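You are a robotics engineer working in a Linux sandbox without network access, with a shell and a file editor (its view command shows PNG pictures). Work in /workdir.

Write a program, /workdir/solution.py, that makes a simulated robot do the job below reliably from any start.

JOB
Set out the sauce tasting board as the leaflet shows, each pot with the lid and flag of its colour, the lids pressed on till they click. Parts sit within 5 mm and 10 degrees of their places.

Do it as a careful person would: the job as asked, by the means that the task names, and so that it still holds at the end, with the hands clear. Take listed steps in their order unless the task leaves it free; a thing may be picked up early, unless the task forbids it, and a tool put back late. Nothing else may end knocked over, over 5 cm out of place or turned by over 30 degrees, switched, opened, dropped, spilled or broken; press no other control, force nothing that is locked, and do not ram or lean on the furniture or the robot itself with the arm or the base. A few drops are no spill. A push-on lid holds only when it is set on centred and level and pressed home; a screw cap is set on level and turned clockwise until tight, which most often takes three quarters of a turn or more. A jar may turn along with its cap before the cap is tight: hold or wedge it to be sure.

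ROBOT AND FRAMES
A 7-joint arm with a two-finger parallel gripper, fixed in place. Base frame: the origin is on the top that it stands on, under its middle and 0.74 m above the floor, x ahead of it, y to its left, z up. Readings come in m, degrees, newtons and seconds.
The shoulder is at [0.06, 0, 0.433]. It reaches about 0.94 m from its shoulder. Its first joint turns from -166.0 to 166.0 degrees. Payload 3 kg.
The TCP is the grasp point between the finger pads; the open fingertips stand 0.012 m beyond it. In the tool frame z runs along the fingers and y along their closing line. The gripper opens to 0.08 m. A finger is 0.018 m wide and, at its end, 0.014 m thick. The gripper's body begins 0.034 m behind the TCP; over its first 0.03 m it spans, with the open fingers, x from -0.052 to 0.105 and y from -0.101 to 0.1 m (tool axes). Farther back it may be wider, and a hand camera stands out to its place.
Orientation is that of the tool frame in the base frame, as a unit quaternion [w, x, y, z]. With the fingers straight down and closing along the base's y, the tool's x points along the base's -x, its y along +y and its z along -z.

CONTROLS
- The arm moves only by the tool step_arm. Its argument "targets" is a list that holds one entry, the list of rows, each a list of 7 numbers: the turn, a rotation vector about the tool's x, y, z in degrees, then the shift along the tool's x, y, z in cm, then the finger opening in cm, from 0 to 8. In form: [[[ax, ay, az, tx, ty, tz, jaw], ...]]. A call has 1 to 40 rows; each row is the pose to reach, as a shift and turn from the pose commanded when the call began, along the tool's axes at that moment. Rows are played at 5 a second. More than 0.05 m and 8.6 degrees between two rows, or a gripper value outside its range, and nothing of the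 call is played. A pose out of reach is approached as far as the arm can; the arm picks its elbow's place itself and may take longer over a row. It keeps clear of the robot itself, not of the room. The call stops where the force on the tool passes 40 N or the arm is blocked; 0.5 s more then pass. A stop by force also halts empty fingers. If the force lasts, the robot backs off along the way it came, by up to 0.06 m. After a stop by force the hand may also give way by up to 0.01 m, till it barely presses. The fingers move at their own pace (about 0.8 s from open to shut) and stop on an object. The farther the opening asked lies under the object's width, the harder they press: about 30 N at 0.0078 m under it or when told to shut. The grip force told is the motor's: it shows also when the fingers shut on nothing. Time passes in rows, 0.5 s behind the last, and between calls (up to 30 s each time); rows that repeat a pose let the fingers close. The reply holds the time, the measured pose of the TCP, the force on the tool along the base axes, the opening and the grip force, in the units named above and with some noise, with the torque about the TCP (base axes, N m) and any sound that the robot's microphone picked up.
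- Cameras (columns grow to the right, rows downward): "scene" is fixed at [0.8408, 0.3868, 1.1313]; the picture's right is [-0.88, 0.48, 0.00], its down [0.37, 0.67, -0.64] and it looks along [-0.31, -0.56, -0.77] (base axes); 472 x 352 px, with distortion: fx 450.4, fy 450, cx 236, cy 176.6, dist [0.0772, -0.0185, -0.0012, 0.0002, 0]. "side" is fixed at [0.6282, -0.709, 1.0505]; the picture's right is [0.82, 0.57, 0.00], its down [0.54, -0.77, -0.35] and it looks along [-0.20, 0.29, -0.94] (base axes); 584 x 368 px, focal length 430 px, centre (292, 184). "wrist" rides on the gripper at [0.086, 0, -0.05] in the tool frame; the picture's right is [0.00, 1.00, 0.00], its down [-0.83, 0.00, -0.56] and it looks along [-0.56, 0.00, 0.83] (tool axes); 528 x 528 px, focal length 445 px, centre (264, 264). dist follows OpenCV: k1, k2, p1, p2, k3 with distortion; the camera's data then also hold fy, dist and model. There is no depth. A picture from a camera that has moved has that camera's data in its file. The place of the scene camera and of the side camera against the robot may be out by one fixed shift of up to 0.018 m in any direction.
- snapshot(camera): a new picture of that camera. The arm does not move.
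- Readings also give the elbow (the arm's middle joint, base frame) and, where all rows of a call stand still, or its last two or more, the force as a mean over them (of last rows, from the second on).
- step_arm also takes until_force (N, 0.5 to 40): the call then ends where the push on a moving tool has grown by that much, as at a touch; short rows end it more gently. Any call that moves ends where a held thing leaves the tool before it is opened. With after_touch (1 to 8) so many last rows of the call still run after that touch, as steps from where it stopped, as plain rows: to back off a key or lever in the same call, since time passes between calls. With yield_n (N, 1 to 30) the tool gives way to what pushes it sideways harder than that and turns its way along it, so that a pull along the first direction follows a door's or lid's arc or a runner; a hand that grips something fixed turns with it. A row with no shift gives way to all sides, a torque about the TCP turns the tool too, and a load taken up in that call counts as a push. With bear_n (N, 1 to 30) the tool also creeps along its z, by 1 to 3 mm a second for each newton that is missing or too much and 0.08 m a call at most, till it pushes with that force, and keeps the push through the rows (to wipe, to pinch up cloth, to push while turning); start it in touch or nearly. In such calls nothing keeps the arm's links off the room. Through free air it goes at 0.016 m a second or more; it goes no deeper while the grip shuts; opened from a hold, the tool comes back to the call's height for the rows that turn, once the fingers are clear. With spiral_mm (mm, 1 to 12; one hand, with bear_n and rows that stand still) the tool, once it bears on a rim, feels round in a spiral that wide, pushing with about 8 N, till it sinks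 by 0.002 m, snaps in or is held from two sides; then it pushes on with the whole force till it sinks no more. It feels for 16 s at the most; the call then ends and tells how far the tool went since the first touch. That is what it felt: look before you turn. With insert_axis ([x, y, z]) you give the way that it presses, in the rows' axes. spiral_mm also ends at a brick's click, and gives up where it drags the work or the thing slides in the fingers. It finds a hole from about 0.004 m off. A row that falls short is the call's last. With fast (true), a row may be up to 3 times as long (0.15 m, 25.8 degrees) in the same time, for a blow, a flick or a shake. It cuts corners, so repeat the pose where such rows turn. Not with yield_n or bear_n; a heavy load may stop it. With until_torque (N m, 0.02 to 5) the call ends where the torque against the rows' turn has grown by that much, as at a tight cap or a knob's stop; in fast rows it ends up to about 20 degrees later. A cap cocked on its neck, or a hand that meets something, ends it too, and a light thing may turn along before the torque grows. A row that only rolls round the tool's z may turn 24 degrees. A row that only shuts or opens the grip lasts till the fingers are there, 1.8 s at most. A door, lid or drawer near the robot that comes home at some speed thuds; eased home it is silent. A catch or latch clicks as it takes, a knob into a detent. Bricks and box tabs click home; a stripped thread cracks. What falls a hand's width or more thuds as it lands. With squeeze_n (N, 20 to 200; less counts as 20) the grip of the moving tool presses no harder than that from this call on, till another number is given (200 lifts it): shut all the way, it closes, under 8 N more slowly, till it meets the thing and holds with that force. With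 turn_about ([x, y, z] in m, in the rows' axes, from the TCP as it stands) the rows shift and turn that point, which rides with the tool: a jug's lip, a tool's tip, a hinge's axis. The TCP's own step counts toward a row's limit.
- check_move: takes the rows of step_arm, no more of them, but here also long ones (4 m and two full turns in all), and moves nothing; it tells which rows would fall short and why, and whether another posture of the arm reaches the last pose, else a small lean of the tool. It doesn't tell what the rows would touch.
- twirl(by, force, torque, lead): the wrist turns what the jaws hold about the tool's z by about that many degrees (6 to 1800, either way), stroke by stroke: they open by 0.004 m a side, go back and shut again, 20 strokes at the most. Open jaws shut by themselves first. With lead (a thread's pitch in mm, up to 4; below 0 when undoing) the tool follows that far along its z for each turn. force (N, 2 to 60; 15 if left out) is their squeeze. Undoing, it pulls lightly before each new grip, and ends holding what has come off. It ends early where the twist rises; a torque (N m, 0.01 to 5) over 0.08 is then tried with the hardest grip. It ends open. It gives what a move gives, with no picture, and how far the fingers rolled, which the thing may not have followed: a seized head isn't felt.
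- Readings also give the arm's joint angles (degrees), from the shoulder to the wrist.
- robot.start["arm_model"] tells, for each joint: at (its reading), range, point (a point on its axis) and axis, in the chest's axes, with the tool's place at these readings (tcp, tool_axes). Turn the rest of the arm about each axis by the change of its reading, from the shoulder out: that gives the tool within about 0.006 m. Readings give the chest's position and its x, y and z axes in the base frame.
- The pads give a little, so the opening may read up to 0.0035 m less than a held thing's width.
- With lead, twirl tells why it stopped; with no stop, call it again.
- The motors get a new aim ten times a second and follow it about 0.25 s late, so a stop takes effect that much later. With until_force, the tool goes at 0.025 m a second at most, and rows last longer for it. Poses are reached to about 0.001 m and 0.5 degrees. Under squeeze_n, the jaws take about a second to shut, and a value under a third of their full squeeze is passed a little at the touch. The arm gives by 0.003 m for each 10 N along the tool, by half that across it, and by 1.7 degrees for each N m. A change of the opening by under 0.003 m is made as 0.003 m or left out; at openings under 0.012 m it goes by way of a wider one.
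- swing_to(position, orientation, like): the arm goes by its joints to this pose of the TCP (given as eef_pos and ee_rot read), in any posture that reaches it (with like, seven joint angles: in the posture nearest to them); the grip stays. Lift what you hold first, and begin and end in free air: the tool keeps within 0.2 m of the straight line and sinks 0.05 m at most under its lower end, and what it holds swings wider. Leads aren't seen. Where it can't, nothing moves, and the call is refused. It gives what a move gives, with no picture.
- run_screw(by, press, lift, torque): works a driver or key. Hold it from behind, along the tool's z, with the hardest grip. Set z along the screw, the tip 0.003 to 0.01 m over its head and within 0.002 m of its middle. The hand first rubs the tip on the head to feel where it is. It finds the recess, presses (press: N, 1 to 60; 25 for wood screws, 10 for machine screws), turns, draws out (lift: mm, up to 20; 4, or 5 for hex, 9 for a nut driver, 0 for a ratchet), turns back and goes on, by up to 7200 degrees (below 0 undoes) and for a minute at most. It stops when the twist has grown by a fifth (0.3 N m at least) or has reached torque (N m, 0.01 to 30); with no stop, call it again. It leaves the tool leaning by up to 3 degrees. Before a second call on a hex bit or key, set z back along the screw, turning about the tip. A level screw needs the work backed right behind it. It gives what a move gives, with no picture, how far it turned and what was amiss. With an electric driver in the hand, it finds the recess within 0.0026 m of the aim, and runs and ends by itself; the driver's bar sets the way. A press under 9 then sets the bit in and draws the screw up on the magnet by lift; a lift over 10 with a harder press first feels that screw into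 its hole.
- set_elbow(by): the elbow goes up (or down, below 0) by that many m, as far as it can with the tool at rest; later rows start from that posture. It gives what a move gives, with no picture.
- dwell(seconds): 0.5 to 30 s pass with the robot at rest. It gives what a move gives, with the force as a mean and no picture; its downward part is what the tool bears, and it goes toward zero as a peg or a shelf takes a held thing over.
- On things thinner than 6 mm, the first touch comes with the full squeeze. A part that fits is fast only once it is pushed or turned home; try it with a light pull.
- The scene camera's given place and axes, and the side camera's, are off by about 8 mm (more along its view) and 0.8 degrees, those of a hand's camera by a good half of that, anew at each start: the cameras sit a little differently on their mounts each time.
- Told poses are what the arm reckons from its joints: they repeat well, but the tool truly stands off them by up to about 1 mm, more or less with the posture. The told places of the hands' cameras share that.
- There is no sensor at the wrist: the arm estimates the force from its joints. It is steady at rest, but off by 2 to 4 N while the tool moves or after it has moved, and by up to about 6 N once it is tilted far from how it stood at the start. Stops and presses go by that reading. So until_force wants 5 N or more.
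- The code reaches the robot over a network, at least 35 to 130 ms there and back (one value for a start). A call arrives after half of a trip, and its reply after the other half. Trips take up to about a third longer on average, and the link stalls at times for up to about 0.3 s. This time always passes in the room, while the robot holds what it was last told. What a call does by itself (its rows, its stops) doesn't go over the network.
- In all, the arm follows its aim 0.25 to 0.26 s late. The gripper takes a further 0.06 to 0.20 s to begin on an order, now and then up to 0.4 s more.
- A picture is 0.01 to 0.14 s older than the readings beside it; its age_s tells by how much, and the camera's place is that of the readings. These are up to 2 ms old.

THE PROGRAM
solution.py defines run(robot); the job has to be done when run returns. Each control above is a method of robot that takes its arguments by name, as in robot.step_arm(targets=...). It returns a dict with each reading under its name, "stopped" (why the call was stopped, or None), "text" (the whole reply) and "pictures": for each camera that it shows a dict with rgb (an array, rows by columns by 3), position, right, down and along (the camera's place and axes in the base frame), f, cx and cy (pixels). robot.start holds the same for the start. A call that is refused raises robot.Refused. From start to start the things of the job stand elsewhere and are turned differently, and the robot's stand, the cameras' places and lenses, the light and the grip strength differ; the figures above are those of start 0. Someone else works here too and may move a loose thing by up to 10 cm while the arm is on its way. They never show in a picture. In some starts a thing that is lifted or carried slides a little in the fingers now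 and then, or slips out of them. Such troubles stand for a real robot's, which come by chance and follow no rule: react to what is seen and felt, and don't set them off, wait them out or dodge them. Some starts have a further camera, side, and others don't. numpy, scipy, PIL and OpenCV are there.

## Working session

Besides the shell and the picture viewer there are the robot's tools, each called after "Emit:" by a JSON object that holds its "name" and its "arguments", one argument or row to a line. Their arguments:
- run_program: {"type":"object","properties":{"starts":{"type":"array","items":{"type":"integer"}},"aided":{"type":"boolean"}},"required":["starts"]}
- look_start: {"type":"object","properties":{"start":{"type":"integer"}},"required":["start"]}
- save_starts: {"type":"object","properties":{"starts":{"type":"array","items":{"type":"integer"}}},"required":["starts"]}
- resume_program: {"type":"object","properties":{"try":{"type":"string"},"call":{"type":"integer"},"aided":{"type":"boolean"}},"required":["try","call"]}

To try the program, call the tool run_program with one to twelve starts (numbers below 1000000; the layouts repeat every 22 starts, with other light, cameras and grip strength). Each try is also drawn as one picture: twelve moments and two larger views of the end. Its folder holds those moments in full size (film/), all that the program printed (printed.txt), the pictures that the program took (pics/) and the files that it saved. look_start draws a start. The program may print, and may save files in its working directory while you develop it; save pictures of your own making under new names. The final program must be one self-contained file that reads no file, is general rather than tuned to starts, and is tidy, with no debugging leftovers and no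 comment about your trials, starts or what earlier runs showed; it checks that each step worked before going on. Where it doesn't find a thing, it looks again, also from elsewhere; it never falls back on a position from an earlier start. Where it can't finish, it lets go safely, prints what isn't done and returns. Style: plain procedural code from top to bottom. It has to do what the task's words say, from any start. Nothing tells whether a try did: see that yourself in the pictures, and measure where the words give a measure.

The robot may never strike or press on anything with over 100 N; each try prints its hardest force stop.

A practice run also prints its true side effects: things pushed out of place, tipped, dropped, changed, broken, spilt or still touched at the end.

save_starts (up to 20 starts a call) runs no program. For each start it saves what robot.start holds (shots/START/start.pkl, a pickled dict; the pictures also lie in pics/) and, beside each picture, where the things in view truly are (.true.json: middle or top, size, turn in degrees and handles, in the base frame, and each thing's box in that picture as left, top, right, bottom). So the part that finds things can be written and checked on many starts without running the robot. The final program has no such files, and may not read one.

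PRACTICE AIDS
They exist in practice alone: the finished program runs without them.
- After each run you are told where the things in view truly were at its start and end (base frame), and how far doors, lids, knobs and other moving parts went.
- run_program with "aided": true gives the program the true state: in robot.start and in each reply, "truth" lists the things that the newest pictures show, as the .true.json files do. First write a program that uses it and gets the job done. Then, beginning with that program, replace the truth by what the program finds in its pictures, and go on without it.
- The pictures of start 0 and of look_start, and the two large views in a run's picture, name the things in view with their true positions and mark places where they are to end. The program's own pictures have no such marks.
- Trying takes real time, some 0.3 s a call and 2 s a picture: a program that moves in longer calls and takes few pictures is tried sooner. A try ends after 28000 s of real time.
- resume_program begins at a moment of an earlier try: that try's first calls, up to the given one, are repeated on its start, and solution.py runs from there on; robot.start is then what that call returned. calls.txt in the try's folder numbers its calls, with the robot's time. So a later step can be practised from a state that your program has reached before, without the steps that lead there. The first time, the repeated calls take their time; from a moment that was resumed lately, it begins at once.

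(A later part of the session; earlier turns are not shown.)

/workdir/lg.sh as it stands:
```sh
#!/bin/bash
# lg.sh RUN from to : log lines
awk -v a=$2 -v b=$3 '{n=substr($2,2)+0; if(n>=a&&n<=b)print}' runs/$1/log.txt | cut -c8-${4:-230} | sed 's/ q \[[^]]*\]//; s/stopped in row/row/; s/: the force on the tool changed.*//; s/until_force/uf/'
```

```bash
cd /workdir && cat src/g_job.py src/z_dev.py src/zz_chaos.py
```

```text
# ---------------------------------------------------------------- picking and putting

SQUEEZE = {"pot": 20, "lid": 40, "cup": 20, "flag": 40, "handle": 60}
PINCH = 0.0023
PUSH = {"pot": 10, "lid": 27, "cup": 10, "flag": 12, "handle": 14}
ASIDE = ((0, 0), (0, 0), (1, 0), (-1, 0), (0, 1), (0, -1), (2, 0), (-2, 0), (1, 1), (-1, -1), (1, -1), (-1, 1), (0, 2), (0, -2))


def let_go(opening):
    """Opens the fingers where they are and draws them back."""
    S.held, S.aim = None, S.tool
    set_jaw(opening)
    move(S.aim @ shift(z=-0.06 if postures([S.aim @ shift(z=-0.06)])[1][0] < np.inf else -0.03), 0.015)


def reach_for(plan):
    """Brings the open hand before the part, in a posture from which the arm can carry it all the way."""
    grasp, put, S.jaw = plan.part.pose @ plan.grip, plan.target @ plan.grip, plan.way.opening
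    before = grasp @ shift(z=-0.06)
    if travel(before) and can_follow([grasp, *across(raised(grasp, 0.16), raised(put, 0.16)), put]):
        return True
    swing(before)
    return travel(before)


def way_off(part):
    """Rows that lift the held part. From the table's front edge they bring it in over the mat, low if there is room."""
    inward = 0.13 - apply(inv(S.station), heart(part.kind, part.pose))[0]
    points, solids = np.vstack([hand(S.width), apply(inv(S.grip), FILLING[part.kind])]), obstacles()[2:]
    low = shift(z=max(0.005, MAT_TOP + 0.005 - apply(part.pose, FILLING[part.kind])[:, 2].min())) @ S.aim

    def slid(*steps):
        return [low] + [shift(*S.station[:3, :3] @ step) @ low for step in steps]

    def clear(path, room):
        return gaps(swept(points, in_rows(path, 0.012)), solids).min() > room

    def rows(path):
        return [row for start, end in zip([S.aim] + path, path) if apart(start, end) > 0
                for row in in_rows([start, end], min(0.025, 0.004 + apart(start, end) / 6)) + [end]]

    if part.kind in ROUND and inward < -0.065:
        first = next((x for x in np.arange(inward, 0, 0.005) if clear(slid((x, 0, 0)), 0.005)), 0)
        around = [slid((first, 0, 0), (first, y, 0), (inward, y, 0), (inward, y, 0.035))
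                  for y in sorted(np.arange(-11, 12) * 0.02, key=abs)]
        over = [slid((x, 0, 0), (x, 0, z), (inward, 0, z)) for x in (first, 0) for z in np.arange(0.035, 0.13, 0.015)]
        for path in around + over:
            if clear(path[-2:], 0.012) and clear(path, 0.0045) and postures(path)[1].max() < 4 and can_follow(path):
                return rows(path)
    return rows([shift(z=0.04) @ S.aim])


def pick(plan):
    """Takes the part up. False if it was not there or did not stay firmly in the fingers."""
    part = plan.part
    if not reach_for(plan) or not confirm(part) or plan.put is (insert if part.upside_down else turn_over):
        return False
    grasp = part.pose @ plan.grip
    if not feel([grasp @ shift(z=-0.04), shift(z=0.003 * plan.way.flat) @ grasp], 0.005, 9, 0.004):
        lose(part)
        let_go(plan.way.opening)
        return False
    if plan.way.flat:
        move(shift(z=-0.009) @ S.aim, 0.001, until_force=5)
    set_jaw(plan.way.width - PINCH if plan.put is turn_over else 0, squeeze_n=SQUEEZE[part.kind])
    if not plan.way.width / 2 < S.reply["width"] < plan.way.width + 0.007:
        lose(part)
        return False
    S.held, S.width = part, S.reply["width"]
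    S.grip = plan.grip @ shift(*(inv(grasp) @ S.tool)[:3, 3] * [1, 0, 1])
    play(way_off(part))
    if S.held and part.kind in ROUND and S.reply["width"] < S.width - 0.0015 and S.aim[2, 3] < grasp[2, 3] + 0.06:
        feel([shift(z=-0.06) @ S.aim], 0.005, 6, 0.04)
        lose(part)
    return S.held is part


def follow_board(pose):
    """Notes the board's pose, if it was seen; what is set out on it goes along."""
    if pose is not None:
        for part in list(filter(in_place, S.parts)):
            part.pose = pose @ inv(S.board) @ part.pose
        S.board = pose
    return pose is not None


def find_board_again():
    before = S.board
    follow_board(spot_board(before[:3, 3], rotvec(before)[2] + np.arange(-60, 61))[1])
    return follow_board(see_board(views_around(S.board[:3, 3]), S.board)) or not follow_board(before)


def line_up():
    """Fits the held part and the board to a new picture, and tells for each whether it showed."""
    view = snap()
    return see_held(view), follow_board(see_board([view], S.board @ S.held.place))


def insert(plan):
    """Lines the held part up with its place by eye and lowers it in. True once it has sunk all the way.

    Where it lands on the rim it tries again: a lid or flag by feeling round, the others a little aside.
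    """
    part, place = plan.part, inv(S.board) @ plan.target
    depth = POT_RIM - LID_SEAT if part.kind == "lid" else BOARD_TOP - WELL_FLOOR
    hover = 0.007 if part.kind in ROUND else 0.02 if (plan.target @ plan.grip)[2, 0] > -0.4 else 0.03
    stride = {"pot": 0.002, "cup": 0.002, "handle": 0.0013}.get(part.kind, 0.0007)

    def over(height):
        return shift(z=depth + height) @ S.board @ place @ S.grip

    def sunk():
        return over(0)[2, 3] - S.tool[2, 3]

    if not travel(over(0.03)) or not (line_up()[1] or find_board_again() and S.held and travel(over(0.03))):
        return False
    S.clicked = False
    for attempt, steps in enumerate(ASIDE):
        if feel([over(hover)], 0.005, 8, 0.003) and S.held:
            if not all(line_up()) and attempt > 1:
                return False
            aside = shift(*unit(S.tool[:2, :2].T).T @ steps * stride)
            feel([aside @ over(0.005), aside @ over(-depth - 0.008)], 0.002, 6, depth + 0.011)
            S.dbg = _log('peck', round(sunk() * 1000, 1))
            if S.held and sunk() < 0.004 and attempt > 1 and part.kind in ("lid", "flag"):
                play([S.aim] * 3, bear_n=10, spiral_mm=3.5, insert_axis=(-S.aim[2, :3]).tolist())
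                S.aim = S.tool
                S.dbg = _log('spiral', round(sunk() * 1000, 1))
            if sunk() > depth + 0.0065:
                return False
            if S.held and sunk() > 0.004 and (part.kind == "lid" or sunk() < depth - 0.001):
                move(shift(z=sunk() - depth - 0.0005 * PUSH[part.kind]) @ S.aim, 0.002, until_force=PUSH[part.kind])
                S.dbg = _log('push', round(sunk() * 1000, 1))
        part.pressed = part.pressed or S.clicked
        if not S.held or S.clicked or sunk() > 0.8 * depth:
            return S.held is part
        if sunk() < -0.002 or part.kind == "flag" and abs(sunk()) > 0.0015:
            correct_height(sunk())
    return False


def press_lid(lid):
    """Presses with shut fingers on the middle of a lid that lies on its pot."""
    way = SimpleNamespace(pose=shift(z=0.028) @ DOWN, opening=0, fine=False, flat=False)
    for _, _, spin in holds(lid, lid.pose, [way]):
        S.jaw, S.clicked = 0, False
        if travel(lid.pose @ spin @ way.pose @ shift(z=-0.03)):
            feel([S.aim @ shift(z=0.055)], 0.003, PUSH["lid"] + 3, 0.025)
            lid.pressed = S.clicked
            let_go(0.015)
            confirm(lid)


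def set_down(plan):
    """Lowers the held part until it touches. True if it is still held then."""
    if not travel(shift(z=0.03) @ plan.target @ S.grip):
        return False
    if not plan.way.blind:
        see_held(snap())
    feel([shift(z=height) @ plan.target @ S.grip for height in (0.015, -0.035)], 0.003, 6, 0.04)
    return S.held is plan.part


def turn_over(plan):
    """Stands the held lid on its edge and lowers it on to its other side. True if it is still held then."""
    path = [plan.target @ pose for pose in tipping(plan.way)]
    if (travel(shift(z=0.03) @ path[0]) and feel([shift(z=0.008) @ path[0], path[0]], 0.002, 6, 0.006)
            and play(in_rows([S.aim] + path[1:], 0.002))):
        feel([shift(z=-0.02) @ S.aim], 0.002, 5, 0.02)
    return S.held is plan.part


def put_aside():
    """Stands the held part on a free spot of the mat and lets go of it."""
    part = S.held
    way = SimpleNamespace(pose=S.grip, opening=S.width + 0.013, cost=0, blind=0, fine=False, flat=False)
    plan = cheapest(plan_transfer(part, [(0, way, np.eye(4))], shift(*spot)) for spot in free_spots(part))
    move(shift(z=0.03) @ S.aim, 0.01)
    if S.held and not (plan and set_down(plan)) and S.held:
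        feel([shift(z=-S.aim[2, 3]) @ S.aim], 0.005, 6, 0.07)
    lose(part)
    let_go(S.reply["width"] + 0.013)


def carry_out(plan):
    """Moves the part as planned and checks it. Grips that failed are noted, so that others are preferred next time."""
    part, tools = plan.part, [plan.part.pose @ plan.grip, plan.target @ plan.grip]
    if pick(plan) and plan.put(plan):
        believe(part, S.board @ part.place if plan.put is insert else plan.target)
        let_go(plan.way.opening)
        if confirm(part) and plan.put is insert and not in_place(part):
            lose(part)
        if in_place(part) and not done(part):
            press_lid(part)
    elif S.held:
        S.failed += tools
        part.misfits += 1
        put_aside()
    else:
        S.failed += tools[:1]
        if S.jaw < plan.way.width:
            let_go(S.reply["width"] + 0.013)


# ---------------------------------------------------------------- the job

def find_station():
    """Finds the board, then from several sides the camera's true seat, the leaflet and the parts."""
    fixed = [picture for name, picture in S.robot.start["pictures"].items() if name != "wrist"]
    aims = [picture["position"] - picture["along"] * picture["position"][2] / picture["along"][2] for picture in fixed]
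    for centre in aims + [apply(turn(z=bearing), [0.45, 0, 0]) for bearing in (-60, -20, 20, 60)]:
        match, pose = spot_board(centre, range(0, 360, 2))
        if match > 0.45:
            S.board = S.station = pose
            views = survey_views()
            if calibrate(views):
                S.station = shift(z=-S.board[2, 3]) @ S.board
                S.grey = mat_grey(views)
                S.beside = [solid(S.station, *TRAY), solid(S.station, *TRAY_FOOD), leaflet_solid(views)]
                find_parts(views)
                return True
            S.lens = LENS
    return False


def look_over(views):
    if views:
        follow_board(see_board(views, S.board))
        find_parts(views)


def search(part):
    """Looks where the part may be, then over the whole table, then closely at what that hints at."""
    for everywhere in (False, True):
        if everywhere and part.pose is None:
            look_over(survey_views())
        for hint in part.hints:
            if part.pose is None:
                look_over(views_around(hint))


def done(part):
    return in_place(part) and (part.kind != "lid" or part.pressed)


def do_step(kind):
    """Sets out all parts of a kind, the easiest first. True if all of them are done."""
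    parts = [part for part in S.parts if part.kind == kind]
    for _ in range(10 + len(parts)):
        for part in parts:
            search(part)
        todo = [part for part in parts if part.pose is not None and not done(part) and part.misfits < 5
                and (kind != "lid" or in_place(partner(part, "pot")))]
        plan = (cheapest(plan_move(part, False) for part in todo) or cheapest(plan_move(part, True) for part in todo)
                or next(filter(None, map(plan_swap, todo)), None) or cheapest(map(plan_clearing, todo)))
        if not plan:
            break
        carry_out(plan)
    return all(map(done, parts))


def set_out():
    """Takes the steps in their order, each only after the one before, then looks everything over and mends what is amiss."""
    for part in S.parts:
        search(part)
    for _ in range(3):
        all(map(do_step, ("pot", "lid", "flag", "cup", "handle")))
        look_over(survey_views())
        if all(map(done, S.parts)):
            return


def run(robot):
    S.robot, S.parts, S.held, S.jaw, S.clicked, S.failed = robot, kit(), None, 0.08, False, []
    S.lens, S.board, S.station, S.beside = LENS, np.eye(4), np.eye(4), []
    take_reading(robot.start)
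    S.aim, rest = S.tool, raised(S.tool, 0.4)
    try:
        move(rest, 0.04)
        if find_station():
            set_out()
            travel(rest)
        else:
            print("The board was not found.")
    except robot.Refused as refusal:
        print(f"A move was refused: {refusal}")
        if S.held:
            put_aside()
    left = [f"{part.colour} {part.kind}" for part in S.parts if not done(part)]
    print("Not done: " + ", ".join(left) if left else "The board is set out.")


# ================= development logging (not part of the final program)
import pickle, copy, traceback, time
_L = SimpleNamespace(t=0, n=0, snaps=[], truth=[], f=None, depth=0)
_NAMES={'maple':'yellow','ginger':'orange','chilli':'red','herb':'green','celery':'green','carrot':'orange','board':'black'}
_MID={'pot':.021,'lid':.006,'cup':.0452,'flag':.04,'handle':.0355}
def _log(*a):
    _L.f.write(f'{_L.t:6.1f} #{_L.n} '+' '*_L.depth+' '.join(map(str,a))+'\n'); _L.f.flush()
def _v(x,k=1000,d=1): return '['+' '.join(f'{k*a:.{d}f}' for a in x)+']'
def _nm(p): return p.colour+'_'+p.kind+(('+' if p.place[1,3]>0 else '-') if p.kind=='handle' else '')
def _err(p,pose):
    if pose is None: return 'LOST'
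    m=apply(pose,UP*_MID[p.kind]); s=f'at {_v(m,1000,0)} tilt {tilt(pose):.0f}'
    T=[t for t in _L.truth if t['name'].split()[-1]==p.kind and _NAMES.get(t['name'].split()[0],t['name'].split()[0])==p.colour and 'centre' in t]
    if not T: return s
    t=min(T,key=lambda t:norm(t['centre']-m)); return s+f" err {_v(m-t['centre'])} ttilt {t['tilt']}"
class _R:
    def __init__(s,r): s.r=r; s.start=r.start; s.Refused=r.Refused
    def __getattr__(s,name):
        def call(**k):
            _L.n+=1
            try: r=getattr(s.r,name)(**k)
            except Exception as e: _log('!!REFUSED',name,e); raise
            _L.t=r.get('t',_L.t)
            if name=='snapshot':
                _L.truth=r.get('truth',[]); p=r['pictures']['wrist']
                _L.snaps.append(dict(n=_L.n,pic={a:b for a,b in p.items() if a!='rgb'},truth=_L.truth,state=copy.deepcopy({a:b for a,b in vars(S).items() if a!='robot'})))
            elif name=='check_move':
                if 'fall short' in r['text']: _log('check:',r['text'][:300].replace('\n','|'))
            else:
                extra=[l for l in r['text'].split('\n') if 'heard' in l or 'out of reach' in l]; o={a:b for a,b in k.items() if a not in('targets','position','orientation','like')}
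                _log('.',name[:5],len(k['targets'][0]) if 'targets' in k else '',o or '',_v(r['eef_pos']),'F',_v(r['contact_force'],1,0),f"w{r['width']*1000:.1f}",'q',_v(r['joint angles'],1,0),('!' if not o else '')+'STOP '+r['stopped'][:150] if r['stopped'] else '',[e[:150] for e in extra] or '')
                if 'spiral_mm' in k: _log('   ',r['text'][:400].replace('\n','|'))
            return r
        return call
def _wrap(name,before=None,after=None):
    f=globals()[name]
    def g(*a,**k):
        c=before(*a,**k) if before else None
        _L.depth+=1
        try: r=f(*a,**k)
        finally: _L.depth-=1
        if after: after(r,c,*a,**k)
        return r
    globals()[name]=g
def _d(a,b): d=inv(a)@b; return _v(d[:3,3])+_v(rotvec(d),1)
_wrap('spot_board',None,lambda r,c,*a:_log('spot_board',round(r[0],2)))
_wrap('calibrate',None,lambda r,c,*a:_log('calibrate',r,'lens',_d(LENS,S.lens),'board',_d(np.eye(4),S.board)))
_wrap('see_board',None,lambda r,c,v,pv:_log('see_board','!NONE' if r is None else _d(pv,r@inv(S.board)@pv)+' total '+_d(S.station,r)+f' {on_edges(board_model,v,r):.2f}'))
_wrap('see_held',lambda v,*a:S.grip,lambda r,c,v,*a:_log('see_held',_d(np.eye(4),inv(S.grip)@c),S.dbg[1],_err(S.held,v.tool@inv(S.grip))))
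def _cb(p): _L.fs=-9; return p.pose
_wrap('confirm',_cb,lambda r,c,p:_log('confirm' if r else '!confirm',_nm(p),f'{S.dbg:.2f}',_err(p,p.pose),'moved '+_v(heart(p.kind,p.pose)-heart(p.kind,c)) if r else 'was '+_err(p,c),'inplace'*int(in_place(p)),'UPSIDE'*int(p.upside_down)))
_wrap('fit',None,lambda r,c,p,v,ps,re:r[1] is not None and _log('. fit',_nm(p),len(ps),f'{r[0]:.2f}',_err(p,r[1])))
_wrap('find_parts',None,lambda r,c,v:_log('find_parts',len(v),'lost:',[_nm(p) for p in S.parts if p.pose is None]))
_wrap('carry_out',lambda p:_log('== PLAN',_nm(p.part),'final' if p.put is insert else 'PARK'+'FLIP'*(p.put is turn_over),f'cost {p.cost:.1f} lean {180-tilt(p.part.pose@p.grip):.0f},{180-tilt(p.target@p.grip):.0f}','FINE'*p.way.fine),None)
_wrap('insert',lambda p:len(_L.snaps),lambda r,c,p:_log('insert' if r else '!insert',_nm(p.part),'pecks',len(_L.snaps)-c-1,'click'*S.clicked))
for _n in ('lose','press_lid'): _wrap(_n,lambda p,n=_n:_log('!'+n,_nm(p)))
_wrap('swing',lambda g:_log('!swingheld x' if S.held else 'swing'))
_wrap('put_aside',lambda:_log('!put_aside x'))
_wrap('find_board_again',lambda:_log('!board_again x'))
_wrap('correct_height',lambda r:abs(r)>.001 and _log('correct_height',round(r*1000,1)))
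_wrap('travel',None,lambda r,c,g:r or _log('!travel failed'))
_run=run
def run(robot):
    _L.f=open('log.txt','w'); t0=time.time()
    try: _run(_R(robot))
    except Exception: _log('!!EXC',traceback.format_exc()); print(traceback.format_exc()[-600:])
    finally:
        _log('END',[_nm(p) for p in S.parts if not done(p)],f'real {time.time()-t0:.0f}s pics {len(_L.snaps)}')
        pickle.dump(dict(start={k:v for k,v in robot.start.items() if k!='pictures'},snaps=_L.snaps),open('snaps.pkl','wb'))

# dev only: lets go of parts in mid-carry so that the recovery can be practised
_C=SimpleNamespace(rng=None,left={'pot':1,'lid':2,'flag':1,'cup':1,'handle':2},rows=None,done=set())
_pick0=pick; _play0=play
def pick(plan):
    if _C.rng is None: _C.rng=np.random.default_rng(int(abs(S.robot.start['eef_pos'][0]*1e5+S.robot.start['eef_pos'][1]*1e7)))
    k=plan.part.kind; _C.rows=None
    if _C.left[k] and id(plan.part) not in _C.done and _C.rng.random()<{'pot':.25,'lid':.5,'flag':.25,'cup':.4,'handle':.8}[k]: _C.rows=int(_C.rng.choice([6,6,9,11,13,15,18,22]))
    return _pick0(plan)
def play(poses,**o):
    if S.held and _C.rows is not None and not o:
        if len(poses)<_C.rows: _C.rows-=len(poses)
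        else:
            p=S.held; _play0(poses[:_C.rows]); _C.rows=None; _C.left[p.kind]-=1; _C.done.add(id(p))
            if S.held:
                _log('!chaos',_nm(p)); S.held=None; S.jaw=min(.08,S.width+.012); _play0([S.aim]*4); S.held=p; S.jaw=0; _play0([S.aim]*5)
            return False
    return _play0(poses,**o)
_do0=do_step
def do_step(kind): _do0(kind); return True
def set_out():
    for part in S.parts: search(part)
    all(map(do_step, ("pot", "lid", "flag", "cup", "handle"))); look_over(survey_views())
```

```bash
cd /workdir && cat src/c_see.py
```

```text
# ---------------------------------------------------------------- pictures

TONE_MIX = np.array([[0.3, 1.5, 0.0], [0.5, -1.5, 1.5], [0.2, 0.0, -1.5]], np.float32)
HUES = {"red": (1, 6, 0.2, 0.7), "orange": (13, 6.5, 0.25, 0.9), "yellow": (59, 9, 0.2, 0.9), "green": (133, 30, 0.05, 0.4)}


def snap():
    """A picture of the hand camera, with the pose of the tool that took it."""
    picture, tool = S.robot.snapshot(camera="wrist")["pictures"]["wrist"], S.tool.copy()
    axes = np.array([picture["right"], picture["down"], picture["along"]]).T
    tool[:3, :3] = Rotation.from_matrix(axes @ LENS[:3, :3].T).as_matrix()
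    rgb = cv2.GaussianBlur(picture["rgb"].astype(np.float32), (0, 0), 0.8)
    return SimpleNamespace(rgb=rgb, tone=np.sqrt(rgb + 4) @ TONE_MIX, tool=tool, width=S.reply["width"], maps={},
                           f=picture["f"], centre=np.array([picture["cx"], picture["cy"]]) - 0.5)


def look_at(target, heading, slant, away):
    """A picture of the target from the nearest direction that the arm can take, in a list; empty if there is none."""
    tools, costs = [], []
    for swerve in range(-180, 180, 15):
        for tip in (0, -10, 10, -20, 20):
            tool = turn(z=heading + swerve) @ DOWN @ turn(y=34 - slant - tip)
            tools.append(shift(*target - apply(tool @ LENS, UP * away)) @ tool)
            costs.append((swerve / 60) ** 2 + (tip / 20) ** 2)
    costs, solids = 3 * postures(tools)[1] + costs, obstacles()
    S.jaw = S.jaw if S.held else 0.08
    for k in np.argsort(costs):
        if costs[k] < np.inf and gaps(apply(tools[k], hand(0.08)), solids).min() > 0.04:
            travel(tools[k])
            return [snap()]
    return []


def eye(view):
    return (view.tool @ S.lens)[:3, 3]


def project(view, points):
    local = apply(inv(view.tool @ S.lens), points)
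    return view.centre + view.f * local[..., :2] / np.maximum(local[..., 2:], 1e-2)


def sample(image, pixels):
    sheet = pixels.reshape(-1, *pixels.shape[-2:]).astype(np.float32, copy=False)
    values = cv2.remap(image, sheet, None, cv2.INTER_LINEAR, borderMode=cv2.BORDER_REPLICATE)
    return values.reshape(pixels.shape[:-1] + image.shape[2:])


def set_masks(views, hides=lambda view, part: False):
    """Marks where each picture is hidden neither by the fingers nor by the parts that count as hiding."""
    for view in views:
        bodies = [apply(view.tool, finger) for finger in fingers(view.width)]
        for part in S.parts:
            if part.pose is not None and hides(view, part):
                pose = view.tool @ inv(S.grip) if part is S.held else part.pose
                bodies += [apply(pose, body) for body in BODIES[part.kind] + [STICKS] * (part.kind == "cup")]
        mask = np.ones(view.rgb.shape[:2], np.float32)
        for body in bodies:
            cv2.fillConvexPoly(mask, cv2.convexHull(project(view, body).round().astype(np.int32)), 0)
        view.mask = cv2.erode(mask, np.ones((7, 7)), borderValue=0)


def likeness(view, colour):
    """How much each pixel looks like the colour. Glare and clear walls leave the hue in linear light unchanged."""
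    if colour not in view.maps:
        level = np.log((cv2.GaussianBlur(view.rgb, (0, 0), 1) + 12) / (S.grey + 12))
        red, green, blue = np.exp(2.2 * level).transpose(2, 0, 1)
        hue, vivid = np.degrees(np.arctan2(green - blue, red - green)), np.ptp(level, axis=2)
        for name, (middle, spread, pale, full) in HUES.items():
            off = ((hue - middle) / spread) ** 2
            view.maps[name] = np.exp(-off * off) * np.sqrt(np.clip((vivid - pale) / (full - pale), 0, 1))
        view.maps["black"] = np.clip(-1.2 - 3 * level[..., 1], 0, 1) * np.clip(1 + 12 * (level[..., 2] - level[..., 0]), 0, 1)
        view.maps["white"] = np.clip(5 * level[..., 2], 0, 1) * np.clip(2 - 10 * vivid, 0, 1)
    return view.maps[colour]


def agreement(views, colour, points):
    """The mean likeness of points in space over the pictures that show them, if two or more do."""
    total = sum(sample(np.dstack([likeness(view, colour) * view.mask, view.mask]), project(view, points)) for view in views)
    return total[..., 0] / (total[..., 1] + 0.7) * (total[..., 1] > 1.5)


def edge_map(view, blur):
    """Edge strength (up to 1) times cosine and sine of twice the edge's direction."""
    if blur not in view.maps:
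        smooth, scale = cv2.GaussianBlur(view.tone, (0, 0), blur), np.hypot(blur, 1) / 8
        gx, gy = (cv2.Sobel(smooth, cv2.CV_32F, *order, scale=scale) for order in ((1, 0), (0, 1)))
        xx, xy, yy = (gx * gx).sum(2), (gx * gy).sum(2), (gy * gy).sum(2)
        view.maps[blur] = np.dstack([xx - yy, 2 * xy]) / (xx + yy + 0.04)[..., None]
    return view.maps[blur]


def doubled(normals):
    return np.c_[normals[:, 0] ** 2 - normals[:, 1] ** 2, 2 * normals[:, 0] * normals[:, 1]]


# ---------------------------------------------------------------- fitting lines to edges

def loop_lines(corners, spacing):
    """Rows of point and direction along a closed line."""
    sides = np.roll(corners, -1, 0) - corners
    ends = np.cumsum(norm(sides, axis=1))
    count = max(8, int(ends[-1] / spacing))
    along = (np.arange(count) + 0.5) * ends[-1] / count
    k = np.searchsorted(ends, along)
    ways = unit(sides[k])
    return np.hstack([corners[k] + sides[k] - ways * (ends[k] - along)[:, None], ways])


def rectangle(half_x, half_y):
    return np.array([[1, 1, 0], [-1, 1, 0], [-1, -1, 0], [1, -1, 0]]) * [half_x, half_y, 0]


def drawn(view, pose, lines):
    """Where the lines fall in the picture, and their normals there."""
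    pixels, ahead = project(view, apply(pose, [lines[:, :3], lines[:, :3] + 1e-4 * lines[:, 3:]]))
    return pixels, unit(ahead - pixels)[:, ::-1] * [1, -1]


def find_edges(view, pose, lines, reach):
    """For line points with an edge within reach: the point, the edge's pixel, and the normal weighted by its clearness."""
    pixels, normals = drawn(view, pose, lines)
    steps = np.arange(-reach - 2, reach + 2.1, 0.5)
    beside = (normals[:, ::-1] * [1, -1])[:, None, None] * np.array([-2, -0.7, 0.7, 2])[:, None]
    spots = pixels[:, None, None] + normals[:, None, None] * steps[:, None, None] + beside
    profile = sample(view.tone, spots.reshape(len(lines), -1, 2)).reshape(len(lines), -1, 4, 3).mean(2)
    slope = norm(profile[:, 2:] - profile[:, :-2], axis=2)
    before, here, after, steps = slope[:, :-2], slope[:, 1:-1], slope[:, 2:], steps[2:-2]
    clear = here ** 2 / (here ** 2 + 0.02) * ((here >= before) & (here > after))
    best = np.arange(len(lines)), (clear * np.sqrt(here) * np.exp(-(steps / reach) ** 2)).argmax(1)
    fraction = (before - after)[best] / np.minimum((before - 2 * here + after)[best], -1e-6) / 4
    edges = pixels + (steps[best[1]] + np.clip(fraction, -0.25, 0.25))[:, None] * normals
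    keep = (sample(view.mask, pixels) > 0.9) & (clear[best] > 0.15)
    return lines[keep, :3], edges[keep], (normals * clear[best][:, None])[keep]


def misses(views, pose, edges):
    return np.concatenate([((project(view, apply(pose, points)) - pixels) * normals).sum(1)
                           for view, (points, pixels, normals) in zip(views, edges)])


def settle(model, views, pose, pivot, slack, reaches=(5, 4, 3, 2, 1.5)):
    """Pulls the lines that model(view, pose) gives onto edges, moving about the pivot by some slack (mm, degrees)."""
    values, stiff, start = np.zeros(6), 1 / np.array(slack, float) ** 2, inv(pivot) @ pose
    for reach in reaches:
        edges = [find_edges(view, pose, model(view, pose), reach) for view in views]
        for _ in range(2):
            left, *moved = (misses(views, pivot @ nudge(values + step) @ start, edges) for step in np.eye(7, 6, -1) * 0.01)
            slope, trust = (np.array(moved) - left) / 0.01, 0.5 / (1 + (3 * left / reach) ** 2)
            values -= np.linalg.solve(slope * trust @ slope.T + np.diag(stiff), slope * trust @ left + stiff * values)
        pose = pivot @ nudge(values) @ start
    return pose


def on_edges(model, views, pose):
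    """From 0 to 1: how much of the model's visible lines lies on edges."""
    total, count = 0, 15
    for view in views:
        pixels, normals = drawn(view, pose, model(view, pose))
        seen = sample(view.mask, pixels)
        total += (sample(edge_map(view, 1.0), pixels) * doubled(normals)).sum(1) @ seen
        count += seen.sum()
    return total / count


def best_slide(view, pose, lines, slides):
    """The pose after the slide that lays most of the lines on edges, and how many points then match."""
    seen = sample(edge_map(view, 1.5) * view.mask[..., None], project(view, apply(pose, lines[:, :3]) + slides[:, None]))
    match = (seen * doubled(drawn(view, pose, lines)[1])).sum((1, 2))
    return shift(*slides[match.argmax()]) @ pose, match.max()


def best_overlay(chart, cell, pattern, headings):
    """Lays pattern(turn) = (points, values) over a map, x down its rows; the best match and its pose from the corner."""
    best = (0, None)
    for heading in headings:
        points, values = pattern(turn(z=heading))
        cells = (points[:, :2] / cell).round().astype(int)
        stencil = np.zeros((*np.ptp(cells, axis=0) + 1, *chart.shape[2:]), np.float32)
        np.add.at(stencil, tuple((cells - cells.min(0)).T), values)
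        _, match, _, at = cv2.minMaxLoc(cv2.matchTemplate(chart, stencil, cv2.TM_CCORR))
        best = max(best, (match, shift(*(at[::-1] - cells.min(0)) * cell) @ turn(z=heading)), key=first_item)
    return best


def sheet_of(corner, rows, columns, cell, z):
    """The points of a map that starts at the corner's pose."""
    x, y = np.indices((rows, columns)) * cell
    return apply(corner, np.dstack([x, y, np.full_like(x, z)]))


# ---------------------------------------------------------------- the board and the leaflet

BOARD_LINES = np.vstack(
    [loop_lines(rectangle(0.08, 0.17), 0.005)]
    + [loop_lines(ring(0.0222) + [POT_ROW, y, 0], 0.003) for y in COLUMN.values()]
    + [loop_lines(rectangle(0.0022, 0.0053) + [FLAG_ROW, y, 0], 0.0015) for y in COLUMN.values()]
    + [loop_lines(ring(0.02) + [CUP_ROW, y, 0], 0.003) for y in CUP_COLUMN.values()]
    + [loop_lines(ring(0.0043) + [x, y, 0], 0.0015) for y in HANDLE_COLUMN for x in (-0.04, 0.04)]
) + [0, 0, BOARD_TOP, 0, 0, 0]


def board_model(view, pose):
    return BOARD_LINES


def spot_board(centre, headings):
    """Looks down on a spot and searches the picture for the board's pattern of wells."""
    views = look_at(centre, bearing_of(centre), 8, 0.62)
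    set_masks(views, lambda view, part: part is S.held)
    for view in views:
        corner = shift(*centre[:2] - 0.51)
        pixels = project(view, sheet_of(corner, 341, 341, 0.003, BOARD_TOP))
        edges = edge_map(SimpleNamespace(tone=sample(view.tone, pixels), maps={}), 0.8) * sample(view.mask, pixels)[..., None]
        match, pose = best_overlay(edges / len(BOARD_LINES), 0.003, lambda spin: (
            apply(spin, BOARD_LINES[:, :3]), -doubled(apply(spin, BOARD_LINES[:, 3:])[:, 1::-1])), headings)
        if pose is not None:
            return match, corner @ pose
    return 0, None


def calibrate(views):
    """Fits the camera's seat on the hand and the board's pose to pictures from several sides."""
    set_masks(views)
    slid = [best_slide(view, S.board, BOARD_LINES[::3], grid(-0.03, 0.03, -0.03, 0.03, -0.012, 0.012, 0.003)) for view in views]
    views = [view for view, (_, match) in zip(views, slid) if match > 40]
    guesses = [pose for pose, match in slid if match > 40]
    board, values = S.board, np.zeros(10)
    if len(views) < 3:
        return False

    def errors(values):
        S.lens = LENS @ nudge(values)
        S.board = board @ nudge([*values[6:9], 0, 0, values[9]])
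        return np.r_[misses(views, S.board, edges), values[:3] * 0.03, values[3:6] * 0.3, np.full(100, 0.4 * values[8])]

    for reach in (5, 4, 2, 1.5):
        edges = [find_edges(view, guess, BOARD_LINES, reach) for view, guess in zip(views, guesses)]
        values = least_squares(errors, values, loss="soft_l1", f_scale=reach / 5).x
        errors(values)
        guesses = [S.board] * len(views)
    return on_edges(board_model, views, S.board) > 0.5


def see_board(views, pivot):
    """The board's pose as these pictures show it, or None if it is not about where it was."""
    set_masks(views, lambda view, part: True)
    slid = max((best_slide(view, S.board, BOARD_LINES[::2], grid(-0.009, 0.009, -0.009, 0.009, 0, 0, 0.001))[::-1]
                for view in views), key=first_item)[1]
    poses = [settle(board_model, views, pose, pivot, [3, 3, 1.5, 0.1, 0.1, 1], (7, 5, 3, 2, 1.5)) for pose in (S.board, slid)]
    match, pose = max(((on_edges(board_model, views, pose), pose) for pose in poses), key=first_item)
    return pose if match > 0.35 else None


def mat_grey(views):
    """The colour that the grey mat has in these pictures."""
    points = apply(S.station, grid(0.09, 0.14, -0.37, 0.37, MAT_TOP, MAT_TOP, 0.01))
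    seen = np.vstack([sample(np.dstack([view.rgb, view.mask]), project(view, points)) for view in views])
    return np.median(seen[seen[:, 3] > 0.9, :3], axis=0)


def leaflet_solid(views):
    """The room that the leaning leaflet takes up; if it is not seen, all of the table behind the mat."""
    set_masks(views)
    corner = S.station @ shift(-0.5, -0.7)
    white = agreement(views, "white", sheet_of(corner, 125, 350, 0.004, 0.005))
    points = grid(-0.02, 0.02, -0.23, 0.23, 0, 0, 0.004)
    signs = np.where((points[:, 0] < 0) & (np.abs(points[:, 1]) < 0.21), 2, -2) / len(points)
    match, foot = best_overlay(white, 0.004, lambda spin: (apply(spin, points), signs), range(-40, 41))
    if match < 0.25:
        return solid(S.station, -0.5, -0.16, -0.3, 0.3, 0, 0.27)
    return solid(corner @ foot @ turn(y=-30), -0.15, 0.006, -0.218, 0.218, -0.01, 0.31)
```

```bash
cd /workdir && cat src/d_parts.py
```

```text
# ---------------------------------------------------------------- finding the parts

LEAST_FIT = {"pot": 0.46, "lid": 0.75, "cup": 0.54, "flag": 0.58, "handle": 0.55}


def rim_lines(radius, z, outward, upward):
    lines = loop_lines(ring(radius, z), 0.0025)
    return np.c_[lines, outward * lines[:, :2] / radius, np.full(len(lines), upward)]


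# Rims and corners that show only from close by: rows of point, direction and the side that they are seen from.
DETAILS = {"pot": np.vstack([rim_lines(0.0255, 0.042, 0, 1), rim_lines(0.0243, 0.042, 0, 1)]),
           "lid": np.zeros((0, 9)),
           "cup": np.vstack([rim_lines(0.023, 0.06, 1, 0), rim_lines(0.021, 0.06, 1, 0)]),
           "flag": np.array([[x, side * y, z, 1, 0, 0, 0, side * out, up] for x in np.linspace(-0.001, 0.001, 6) for side in (1, -1)
                             for y, z, out, up in ((0.0044, 0.0009, 1, -0.25), (0.0044, 0.0009, 1, -0.3), (0.0178, 0.0562, 1, 0),
                                                   (0.0178, 0.0798, 1, 0), (0.0178, 0.0798, 0, 1))]),
           "handle": np.vstack([rim_lines(0.007, 0.052 * end, 0, end) for end in (1, -1)]) @ np.kron(np.eye(3), BAR[:3, :3].T)
           + 0.064 * np.eye(9)[2]}

# The inner rim that shows on top of a lid that lies upside down.
HOLLOW = loop_lines(ring(0.0255, 0.011), 0.003)


def outline(view, kind, pose, spacing=0.003, floor=-1.0):
    """The part's visible outline and rims in its own frame, less what is sunk under the floor."""
    def around(body):
        hull = cv2.convexHull(project(view, apply(pose, body)).astype(np.float32), returnPoints=False)
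        return loop_lines(body[hull[:, 0]], spacing)

    main, *others = map(around, BODIES[kind])
    pixels, normals = drawn(view, pose, main)
    others = [lines[(drawn(view, pose, lines)[0] @ normals.T - (pixels * normals).sum(1)).max(1) > 2] for lines in others]
    seen_from, details = apply(inv(pose), eye(view)), DETAILS[kind]
    if kind in ROUND:
        foot, top = RIMS[kind]
        others += [around(top)] if seen_from[2] > top[0, 2] else [around(foot)] if seen_from[2] < 0 else []
    if norm(seen_from) < 0.25:
        others.append(details[((seen_from - details[:, :3]) * details[:, 6:]).sum(1) > 0, :6])
    lines = np.vstack([main, *others])
    heights = apply(pose, lines[:, :3])[:, 2]
    return lines[heights >= min(floor, np.median(heights))]


def part_model(kind, pose=None):
    """A model for settle. Given a pose, it leaves out what a well, slot or rack hides there."""
    floor = -1.0
    if pose is not None and tilt(pose) < 15:
        floor = max([-1.0] + [2 * body.half[2] - 1 for body in supports()[2:] if distance(pose[:3, 3], body) < -0.004])
    return lambda view, at: outline(view, kind, at, 0.0025, floor)


def showing(views, point):
    """The pictures that show the point, the nearest first."""
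    views = [view for view in views if sample(view.mask, project(view, point + ring(0.015, 0, 6))).mean() > 0.45]
    return sorted(views, key=lambda view: norm(eye(view) - point))


def ball(reach, step):
    points = grid(-reach, reach, -reach, reach, -reach, reach, 1.001 * step)
    return points[norm(points, axis=1) < reach + step / 2]


def rough_poses(part, views, poses, slides, step, count):
    """The slid poses whose outlines fit edges and colour best and that are not sunk in the table."""
    centre = heart(part.kind, poses[0])
    match = np.array([-9.0 * (apply(pose, FILLING[part.kind])[:, 2].min() + slides[:, 2] < -0.005) for pose in poses])
    for view in views:
        moves = (project(view, centre + slides) - project(view, centre)).astype(np.float32)[:, None]
        blur = max(1.0, round(0.4 * step * view.f / norm(centre - eye(view))))
        like = cv2.GaussianBlur(likeness(view, part.colour), (0, 0), 1.5 * blur)
        borders = [cv2.Sobel(like, cv2.CV_32F, *order, scale=-0.4 * blur) for order in ((1, 0), (0, 1))]
        cues = np.dstack([edge_map(view, blur), *borders]) * view.mask[..., None]
        for k, pose in enumerate(poses):
            pixels, normals = drawn(view, pose, outline(view, part.kind, pose, 0.007))
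            seen = sample(cues, pixels.astype(np.float32) + moves).reshape(len(slides), -1)
            match[k] += seen @ np.c_[doubled(normals), normals].astype(np.float32).ravel() / len(pixels)
    best = []
    while len(best) < count and match.max() > -np.inf:
        k, at = np.unravel_index(match.argmax(), match.shape)
        best.append(shift(*slides[at]) @ poses[k])
        match[k, norm(slides - slides[at], axis=1) < 0.013] = -np.inf
    return best


def fitness(part, views, pose):
    """How far the fit at this pose exceeds the least that is believed: by edges, colour and resting on something."""
    core = apply(pose, (UP * HEART[part.kind] + FILLING[part.kind][:3 * len(BODIES[part.kind][0])]) / 2)
    colour = np.mean([sample(likeness(view, part.colour), project(view, core)).mean() for view in views])
    coloured = min(1, colour / (0.55 if part.kind == "handle" else 0.12))
    points, centre, twin = apply(pose, FILLING[part.kind]), heart(part.kind, pose), partner(part, part.kind)
    table, mat, *others = gaps(points, obstacles(but=part))
    _, food, leaflet = gaps(points, S.beside)
    resting = min(table, mat, food + 0.01, leaflet + 0.008) > -0.006 and min(table, mat, *others) < 0.006
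    taken = twin and twin.pose is not None and norm(heart(twin.kind, twin.pose) - centre) < 0.012
    possible = resting and not taken and len(showing(views, centre)) > 1
    return on_edges(part_model(part.kind, pose), views, pose) * coloured * possible - LEAST_FIT[part.kind]


def rolled(pose, angles):
    """A handle's pose turned about its bar."""
    return [pose @ BAR @ turn(z=angle) @ inv(BAR) for angle in angles]


def mask_all_before(part, centre, views):
    set_masks(views, lambda view, other: other is not part and (
        other is S.held or norm(heart(other.kind, other.pose) - eye(view)) < norm(centre - eye(view))))


def fit(part, views, poses, reach):
    """The fitness of the best pose near any of the given ones, and that pose."""
    centre = heart(part.kind, poses[0])
    mask_all_before(part, centre, views)
    views, slack = showing(views, centre)[:6], [5, 5, 5, 15, 15, 0.1 if part.kind in ROUND else 15]
    if len(views) < 2:
        return -1, None

    def best_of(starts):
        settled = [settle(part_model(part.kind, pose), views, pose, pose @ shift(z=HEART[part.kind]), slack) for pose in starts]
        return max(((fitness(part, views, pose), pose) for pose in settled), key=first_item)

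    rough = rough_poses(part, views[:4], poses, ball(reach, 0.006), 0.006, 24)
    best = best_of(rough_poses(part, views, rough, ball(0.006, 0.002), 0.002, 7) + poses[:1])
    if part.kind == "handle" and best[0] > -0.15:
        others = rough_poses(part, views, rolled(best[1], range(0, 360, 4)), ball(0.002, 0.002), 0.002, 5)
        best = max(best, best_of(others), key=first_item)
    return best


def attitudes(kind, leans=range(0, 181, 18)):
    """Ways that a part may stand or lie, at most 18 degrees apart."""
    return [turn(z=heading) @ turn(y=lean) @ turn(z=roll) for lean in leans
            for heading in np.linspace(0, 360, 1 + int(20 * np.sin(np.radians(lean)) ** 0.6), endpoint=False)
            for roll in ([0] if kind in ROUND else range(0, 180, 30))]


def usual_attitudes(kind):
    """Upright, tipped by the mat's edge or on its side; flags and handles as a rack holds them."""
    leans = {"pot": (0, 20, 82), "lid": (0, 10, 20), "cup": (0, 18, 86)}
    return attitudes(kind, leans[kind]) if kind in ROUND else [stood_up(S.station)]


def colour_spots(views, colour):
    """Places beside the known parts where the pictures agree on a colour, the clearest first."""
    set_masks(views, lambda view, part: True)
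    space = np.array([sheet_of(S.station @ shift(-0.32, -0.66), 125, 265, 0.005, z) for z in np.arange(0.002, 0.11, 0.006)])
    agreed = ndimage.gaussian_filter(agreement(views, colour, space) ** 2, 1.5)
    peaks = (agreed == ndimage.maximum_filter(agreed, 7)) & (agreed > 0.01)
    return space[peaks][np.argsort(-agreed[peaks])]


def believe(part, pose):
    """Notes a part's pose: upright if nearly so, and resting on what is just under it."""
    if part.kind == "lid" and tilt(pose) > 90:
        pose = pose @ shift(z=0.0105) @ DOWN
    if tilt(pose) < 4:
        pose = shift(*heart(part.kind, pose)) @ stood_up(pose) @ shift(z=-HEART[part.kind])
    if part.kind == "handle" and tilt(pose) > 60:
        legs, solids = FILLING["handle"][3 * len(BODIES["handle"][0]):], obstacles(but=part)
        pose = min((other for other in rolled(pose, range(-15, 16)) if gaps(apply(other, legs), solids).min() > -0.0005),
                   key=tilt, default=pose)
    near = [gap for gap in gaps(apply(pose, FILLING[part.kind]), supports()) if abs(gap) < 0.004]
    part.pose = shift(z=-min(near, default=0)) @ pose
    part.hints = [heart(part.kind, part.pose)]


def swap_places(part):
    twin = partner(part, part.kind)
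    part.place, twin.place = twin.place, part.place


def rack_spots(kind):
    """Points all along the rack that is made for this kind of part."""
    if kind in ROUND:
        return []
    x0, x1, y0, y1, _, _ = FLAG_RACK if kind == "flag" else HANDLE_RACK
    return [apply(S.station, [(x0 + x1) / 2, y, MAT_TOP + HEART[kind]]) for y in np.arange(y0 + 0.02, y1, 0.07)]


def find_by_colour(part, views, spots, turns):
    """Tries the part at the spots that nothing known accounts for, in its rack and at its place.

    Near misses are kept as hints.
    """
    known, fits, twin = obstacles()[len(supports()):], [], partner(part, part.kind)
    spots, racked = ([spot for spot in some if gaps(spot[None], known).min() > 0.004] for some in (spots, rack_spots(part.kind)))
    for spot in spots[:7] + racked * (len(turns) == 1) + [heart(part.kind, S.board @ part.place)]:
        fits.append(fit(part, views, [shift(*spot) @ spin @ shift(z=-HEART[part.kind]) for spin in turns], 0.036))
        if fits[-1][0] > 0.1:
            break
    fits.sort(key=first_item, reverse=True)
    part.hints = [heart(part.kind, pose) for score, pose in fits[:3] if score > -0.3]
    if fits[0][0] > 0:
        believe(part, fits[0][1])
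        if twin and apart(part.pose, S.board @ twin.place) < 0.01:
            swap_places(part)


def find_parts(views):
    """Brings what is known of the parts up to date with pictures from several sides."""
    for ways in (usual_attitudes, attitudes):
        spots = {}
        for part in sorted(S.parts, key=lambda part: "lid cup flag handle pot".index(part.kind)):
            set_masks(views)
            shown = part.pose is not None and len(showing(views, heart(part.kind, part.pose))) > 2
            if ways is usual_attitudes and shown and not covered(part):
                score, pose = fit(part, views, [part.pose], 0.006)
                if score > -0.1 * in_place(part):
                    believe(part, pose)
                elif pose is not None:
                    part.pose = None
            if part.pose is None:
                if part.colour not in spots:
                    spots[part.colour] = colour_spots(views, part.colour)
                find_by_colour(part, views, spots[part.colour], ways(part.kind))


def covered(part):
    lids = [other.pose for other in S.parts if other.kind == "lid" and other.pose is not None]
    return part.kind == "pot" and any(norm(heart("lid", pose) - heart("pot", part.pose)) < 0.032 for pose in lids)


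def confirm(part):
    """Takes one close picture and refines the part's pose. If it does not show there, the part counts as lost,
    unless it shows faintly and pictures from several sides have already answered that doubt."""
    views, centre = [snap()], heart(part.kind, part.pose)
    mask_all_before(part, centre, views)
    leant, slides = [part.pose], grid(-0.007, 0.007, -0.007, 0.007, 0, 0, 0.001)
    if part.kind == "handle" and tilt(part.pose) < 15 or part.kind == "flag" and in_place(part):
        leans = grid(-7, 7, 0, 0, 0, 0, 1) if part.kind == "handle" else grid(-4, 4, -4, 4, 0, 0, 1)
        leant, slides = [part.pose @ turn(*lean) for lean in leans], slides[norm(slides, axis=1) < 0.0015]
    poses = [part.pose] + rough_poses(part, views, leant, slides, 0.001, 1)
    slack = [1.5, 1.5, 0.3, 0.5, 0.5, 0.1 if part.kind in ROUND and tilt(part.pose) < 45 else 2]
    poses = [settle(part_model(part.kind, pose), views, pose, shift(*centre), slack) for pose in poses]
    score, pose = max(((on_edges(part_model(part.kind, pose), views, pose), pose) for pose in poses), key=first_item)
    S.dbg = score - LEAST_FIT[part.kind]
    if score > LEAST_FIT[part.kind] - 0.045:
        believe(part, pose)
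        part.upside_down = part.kind == "lid" and on_edges(lambda view, at: HOLLOW, views, pose) > 0.33
    elif score < LEAST_FIT[part.kind] / 2 or part.doubted is None or norm(part.doubted - centre) > 0.004:
        part.pose, part.doubted = None, centre
    return part.pose is not None


def see_held(view):
    """Fits how the held part sits in the fingers, in which it may have slid, swung or rolled. False if nothing fits."""
    part, tool = S.held, view.tool
    pose, model = tool @ inv(S.grip), part_model(part.kind)
    ray = unit(heart(part.kind, pose) - eye(view))
    pivot = tool @ turn(y=np.degrees(np.arctan2(S.grip[2, 0], S.grip[2, 2])))
    by_leg = abs(S.grip[0, 1]) > 0.7 and part.kind == "handle"
    rolls_about = UP if by_leg else np.array([part.kind in ("handle", "lid"), 0, 0])
    slides = apply(np.c_[np.cross(ray, tool[:3, 1]), tool[:3, 1], np.zeros((3, 2))], grid(-0.012, 0.012, -0.001, 0.001, 0, 0, 0.001))
    slack, fits = [1.5, 0.7, 1.5, *3 * rolls_about + [0.7, 1.5, 0.3]], []
    mask_all_before(part, pose[:3, 3], [view])

    def try_from(start):
        fitted = settle(model, [view], start, pivot, slack)
        change, match = inv(tool) @ fitted @ S.grip, on_edges(model, [view], fitted)
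        fits.append((match - 4 * norm(change[:3, 3]) - min(0.15, 0.008 * norm(rotvec(change))), match, fitted))

    try_from(pose)
    for swings in ([0], range(-24, 25, 3)):
        moved = [shift(*ray * depth) @ pivot @ turn(y=swing) @ turn(*rolls_about * roll) @ inv(pivot) @ pose
                 for depth in np.arange(-0.009, 0.01, 0.0015) for swing in swings
                 for roll in (range(-12, 13, 2) if rolls_about.any() and abs(swing) < 7 else [0])]
        for start in rough_poses(part, [view], moved, slides, 0.001, 2):
            try_from(start)
    merit, match, fitted = max(fits, key=first_item)
    S.dbg = match, [round(float(a[0]), 2) for a in fits]
    if merit > 0.3:
        S.grip = inv(fitted) @ tool
        if part.kind == "flag" and abs(S.grip[0, 1]) > 0.7 and tilt(pose) < 20:
            correct_height(pose[2, 3] - fitted[2, 3])
    return match > LEAST_FIT[part.kind] - 0.2


def correct_height(rise):
    """Moves the held part's believed foot up along the line of sight, the one way that a picture hardly tells."""
    pose = S.tool @ inv(S.grip)
    sight = unit((S.tool @ S.lens)[:3, 3] - pose[:3, 3])
    S.grip = inv(shift(*(sight / sight[2] if sight[2] > 0.5 else UP) * rise) @ pose) @ S.tool


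def in_place(part):
    if part.pose is None:
        return False
    off = inv(S.board @ part.place) @ part.pose
    twist = 0 if part.kind in ROUND else np.degrees(np.arcsin(min(1, abs(off[1, 0]))))
    middle = UP * FILLING[part.kind][:, 2].max() / 2
    return norm((apply(off, middle) - middle) * [1, 1, 0.75]) < 0.0045 and max(tilt(off), twist) < 9


def survey_views():
    """Pictures of the whole mat and the table around it, from three sides."""
    views, heading = [], rotvec(S.station)[2]
    for side, slant, stops in ((-100, 25, (-0.3, 0, 0.28)), (0, 12, (0.28, 0, -0.3)), (100, 25, (-0.3, 0, 0.28))):
        for y in stops:
            views += look_at(apply(S.station, [0.05, y, 0.02]), heading + side, slant + 8 * (y == 0), 0.48 if y else 0.42)
    return views


def views_around(point):
    heading = bearing_of(point)
    return [view for side, slant in ((-100, 25), (0, 15), (100, 25)) for view in look_at(point, heading + side, slant, 0.36)]
```

```bash
cd /workdir && ./lg.sh 024_start8 440 470 220
```

```text
#441  confirm black_handle+ 0.21 at [170 288 46] tilt 0 err [0.0 -0.4 -0.5] ttilt 0 moved [-0.2 -0.0 -0.0]  
#442  . step_ 14 {'uf': 9} [170.0 287.3 73.8] F [1 0 -2] w25.6  
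#443  . step_ 7 {'squeeze_n': 60} [170.0 287.3 73.8] F [1 0 -1] w12.8  
#444  . step_ 6  [170.0 287.0 113.7] F [1 2 -2] w12.8  
#446    . step_ 8  [254.2 325.0 130.7] F [0 1 -0] w12.8  
#447   see_held [-0.1 0.2 0.4][-0.3 0.6 0.0] [0.73, 0.73, 0.5, 0.34, 0.34] at [255 326 102] tilt 1 err [-0.3 -0.4 0.1] ttilt 1
#447   see_board [0.6 0.1 0.0][0.0 -0.0 0.0] total [0.4 0.1 0.2][0.0 -0.0 0.0] 0.78
#448   . step_ 4 {'uf': 8} [254.0 325.5 120.5] F [0 3 -0] w12.8  
#449   see_held [-0.0 -0.0 0.2][0.1 0.2 0.0] [0.72, 0.7, 0.72, 0.53, 0.39] at [254 326 92] tilt 0 err [0.3 -0.1 -0.3] ttilt 0
#449   see_board [0.0 -0.1 0.0][0.0 -0.0 -0.0] total [0.3 0.0 0.2][0.0 -0.0 -0.0] 0.75
#450   . step_ 23 {'uf': 6} [253.8 325.1 86.0] F [-0 1 -2] w12.8 STOP row 20
#450   peck 14.7
#450  insert black_handle+ pecks 1 
#451  . step_ 7  [253.8 325.1 86.0] F [0 1 -2] w26.0  
#452  . step_ 7  [247.9 326.0 146.2] F [-0 2 -2] w26.0  
#453  confirm black_handle+ 0.17 at [254 325 58] tilt 0 err [0.0 -0.6 -0.3] ttilt 0 moved [-0.0 -0.1 -0.2] inplace 
#453 == PLAN black_handle- final cost 5.3 lean 6,6 
#455   . step_ 7  [83.5 288.2 133.5] F [-1 1 0] w26.0  
#457  confirm black_handle- 0.21 at [90 288 46] tilt 0 err [0.1 -0.3 -0.5] ttilt 0 moved [-0.0 -0.2 0.0]  
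#458  . step_ 14 {'uf': 9} [89.7 288.3 73.6] F [-0 2 2] w26.0  
#459  . step_ 7 {'squeeze_n': 60} [89.7 288.3 73.7] F [0 2 2] w12.8  
#460  . step_ 6  [89.7 288.6 113.7] F [-1 0 0] w12.8  
#461    check: would fall short: row 7, 8, 9, 10, 11, 12, 13, 14, 15, 16, 17, 18, 19, 20 (row 7: joint 5, 6 at its end (1 is at the shoulder); short by 0.027 m and 11.0 degrees; another posture of the arm reaches 
#461    !swingheld x
#462     . step_ 7  [96.2 346.6 230.2] F [0 -0 -1] w12.8  ['out of reach, approached as far as the arm can: row 4 (row 4: joint 5, 6 at its end (1 is at the shoulder); short by 0.00
#463     !!REFUSED swing_to it found no way there; nothing moved
#464    . step_ 5  [111.1 354.5 231.6] F [1 2 0] w12.8  ['out of reach, approached as far as the arm can: row 2 (row 2: joint 5, 6 at its end (1 is at the shoulder); short by 0.009 
#464    !chaos black_handle-
#465    . step_ 4  [111.6 355.1 231.6] F [1 1 1] w24.8  ['heard: thud, thud, thud']
#466    . step_ 5  [111.6 355.1 231.6] F [1 1 1] w0.0  ['heard: thud, thud']
#466    !lose black_handle-
#466   !travel failed
#466  !insert black_handle- pecks -1 
#467  . step_ 7  [111.6 355.1 231.6] F [1 1 1] w12.8  
#468  . step_ 7  [110.9 354.0 236.1] F [1 1 1] w12.8  ['out of reach, approached as far as the arm can: row 2 (row 2: joint 5, 6 at its end (1 is at the shoulder); short by 0.014 m 
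#468  swing
#469   . step_ 3  [111.1 354.0 247.7] F [1 1 -0] w79.6  ['out of reach, approached as far as the arm can: row 1 (row 1: joint 5, 6 at its end (1 is at the shoulder); short by 0.007 
#470   . swing   [36.9 371.4 300.2] F [-0 1 -1] w79.6  
```

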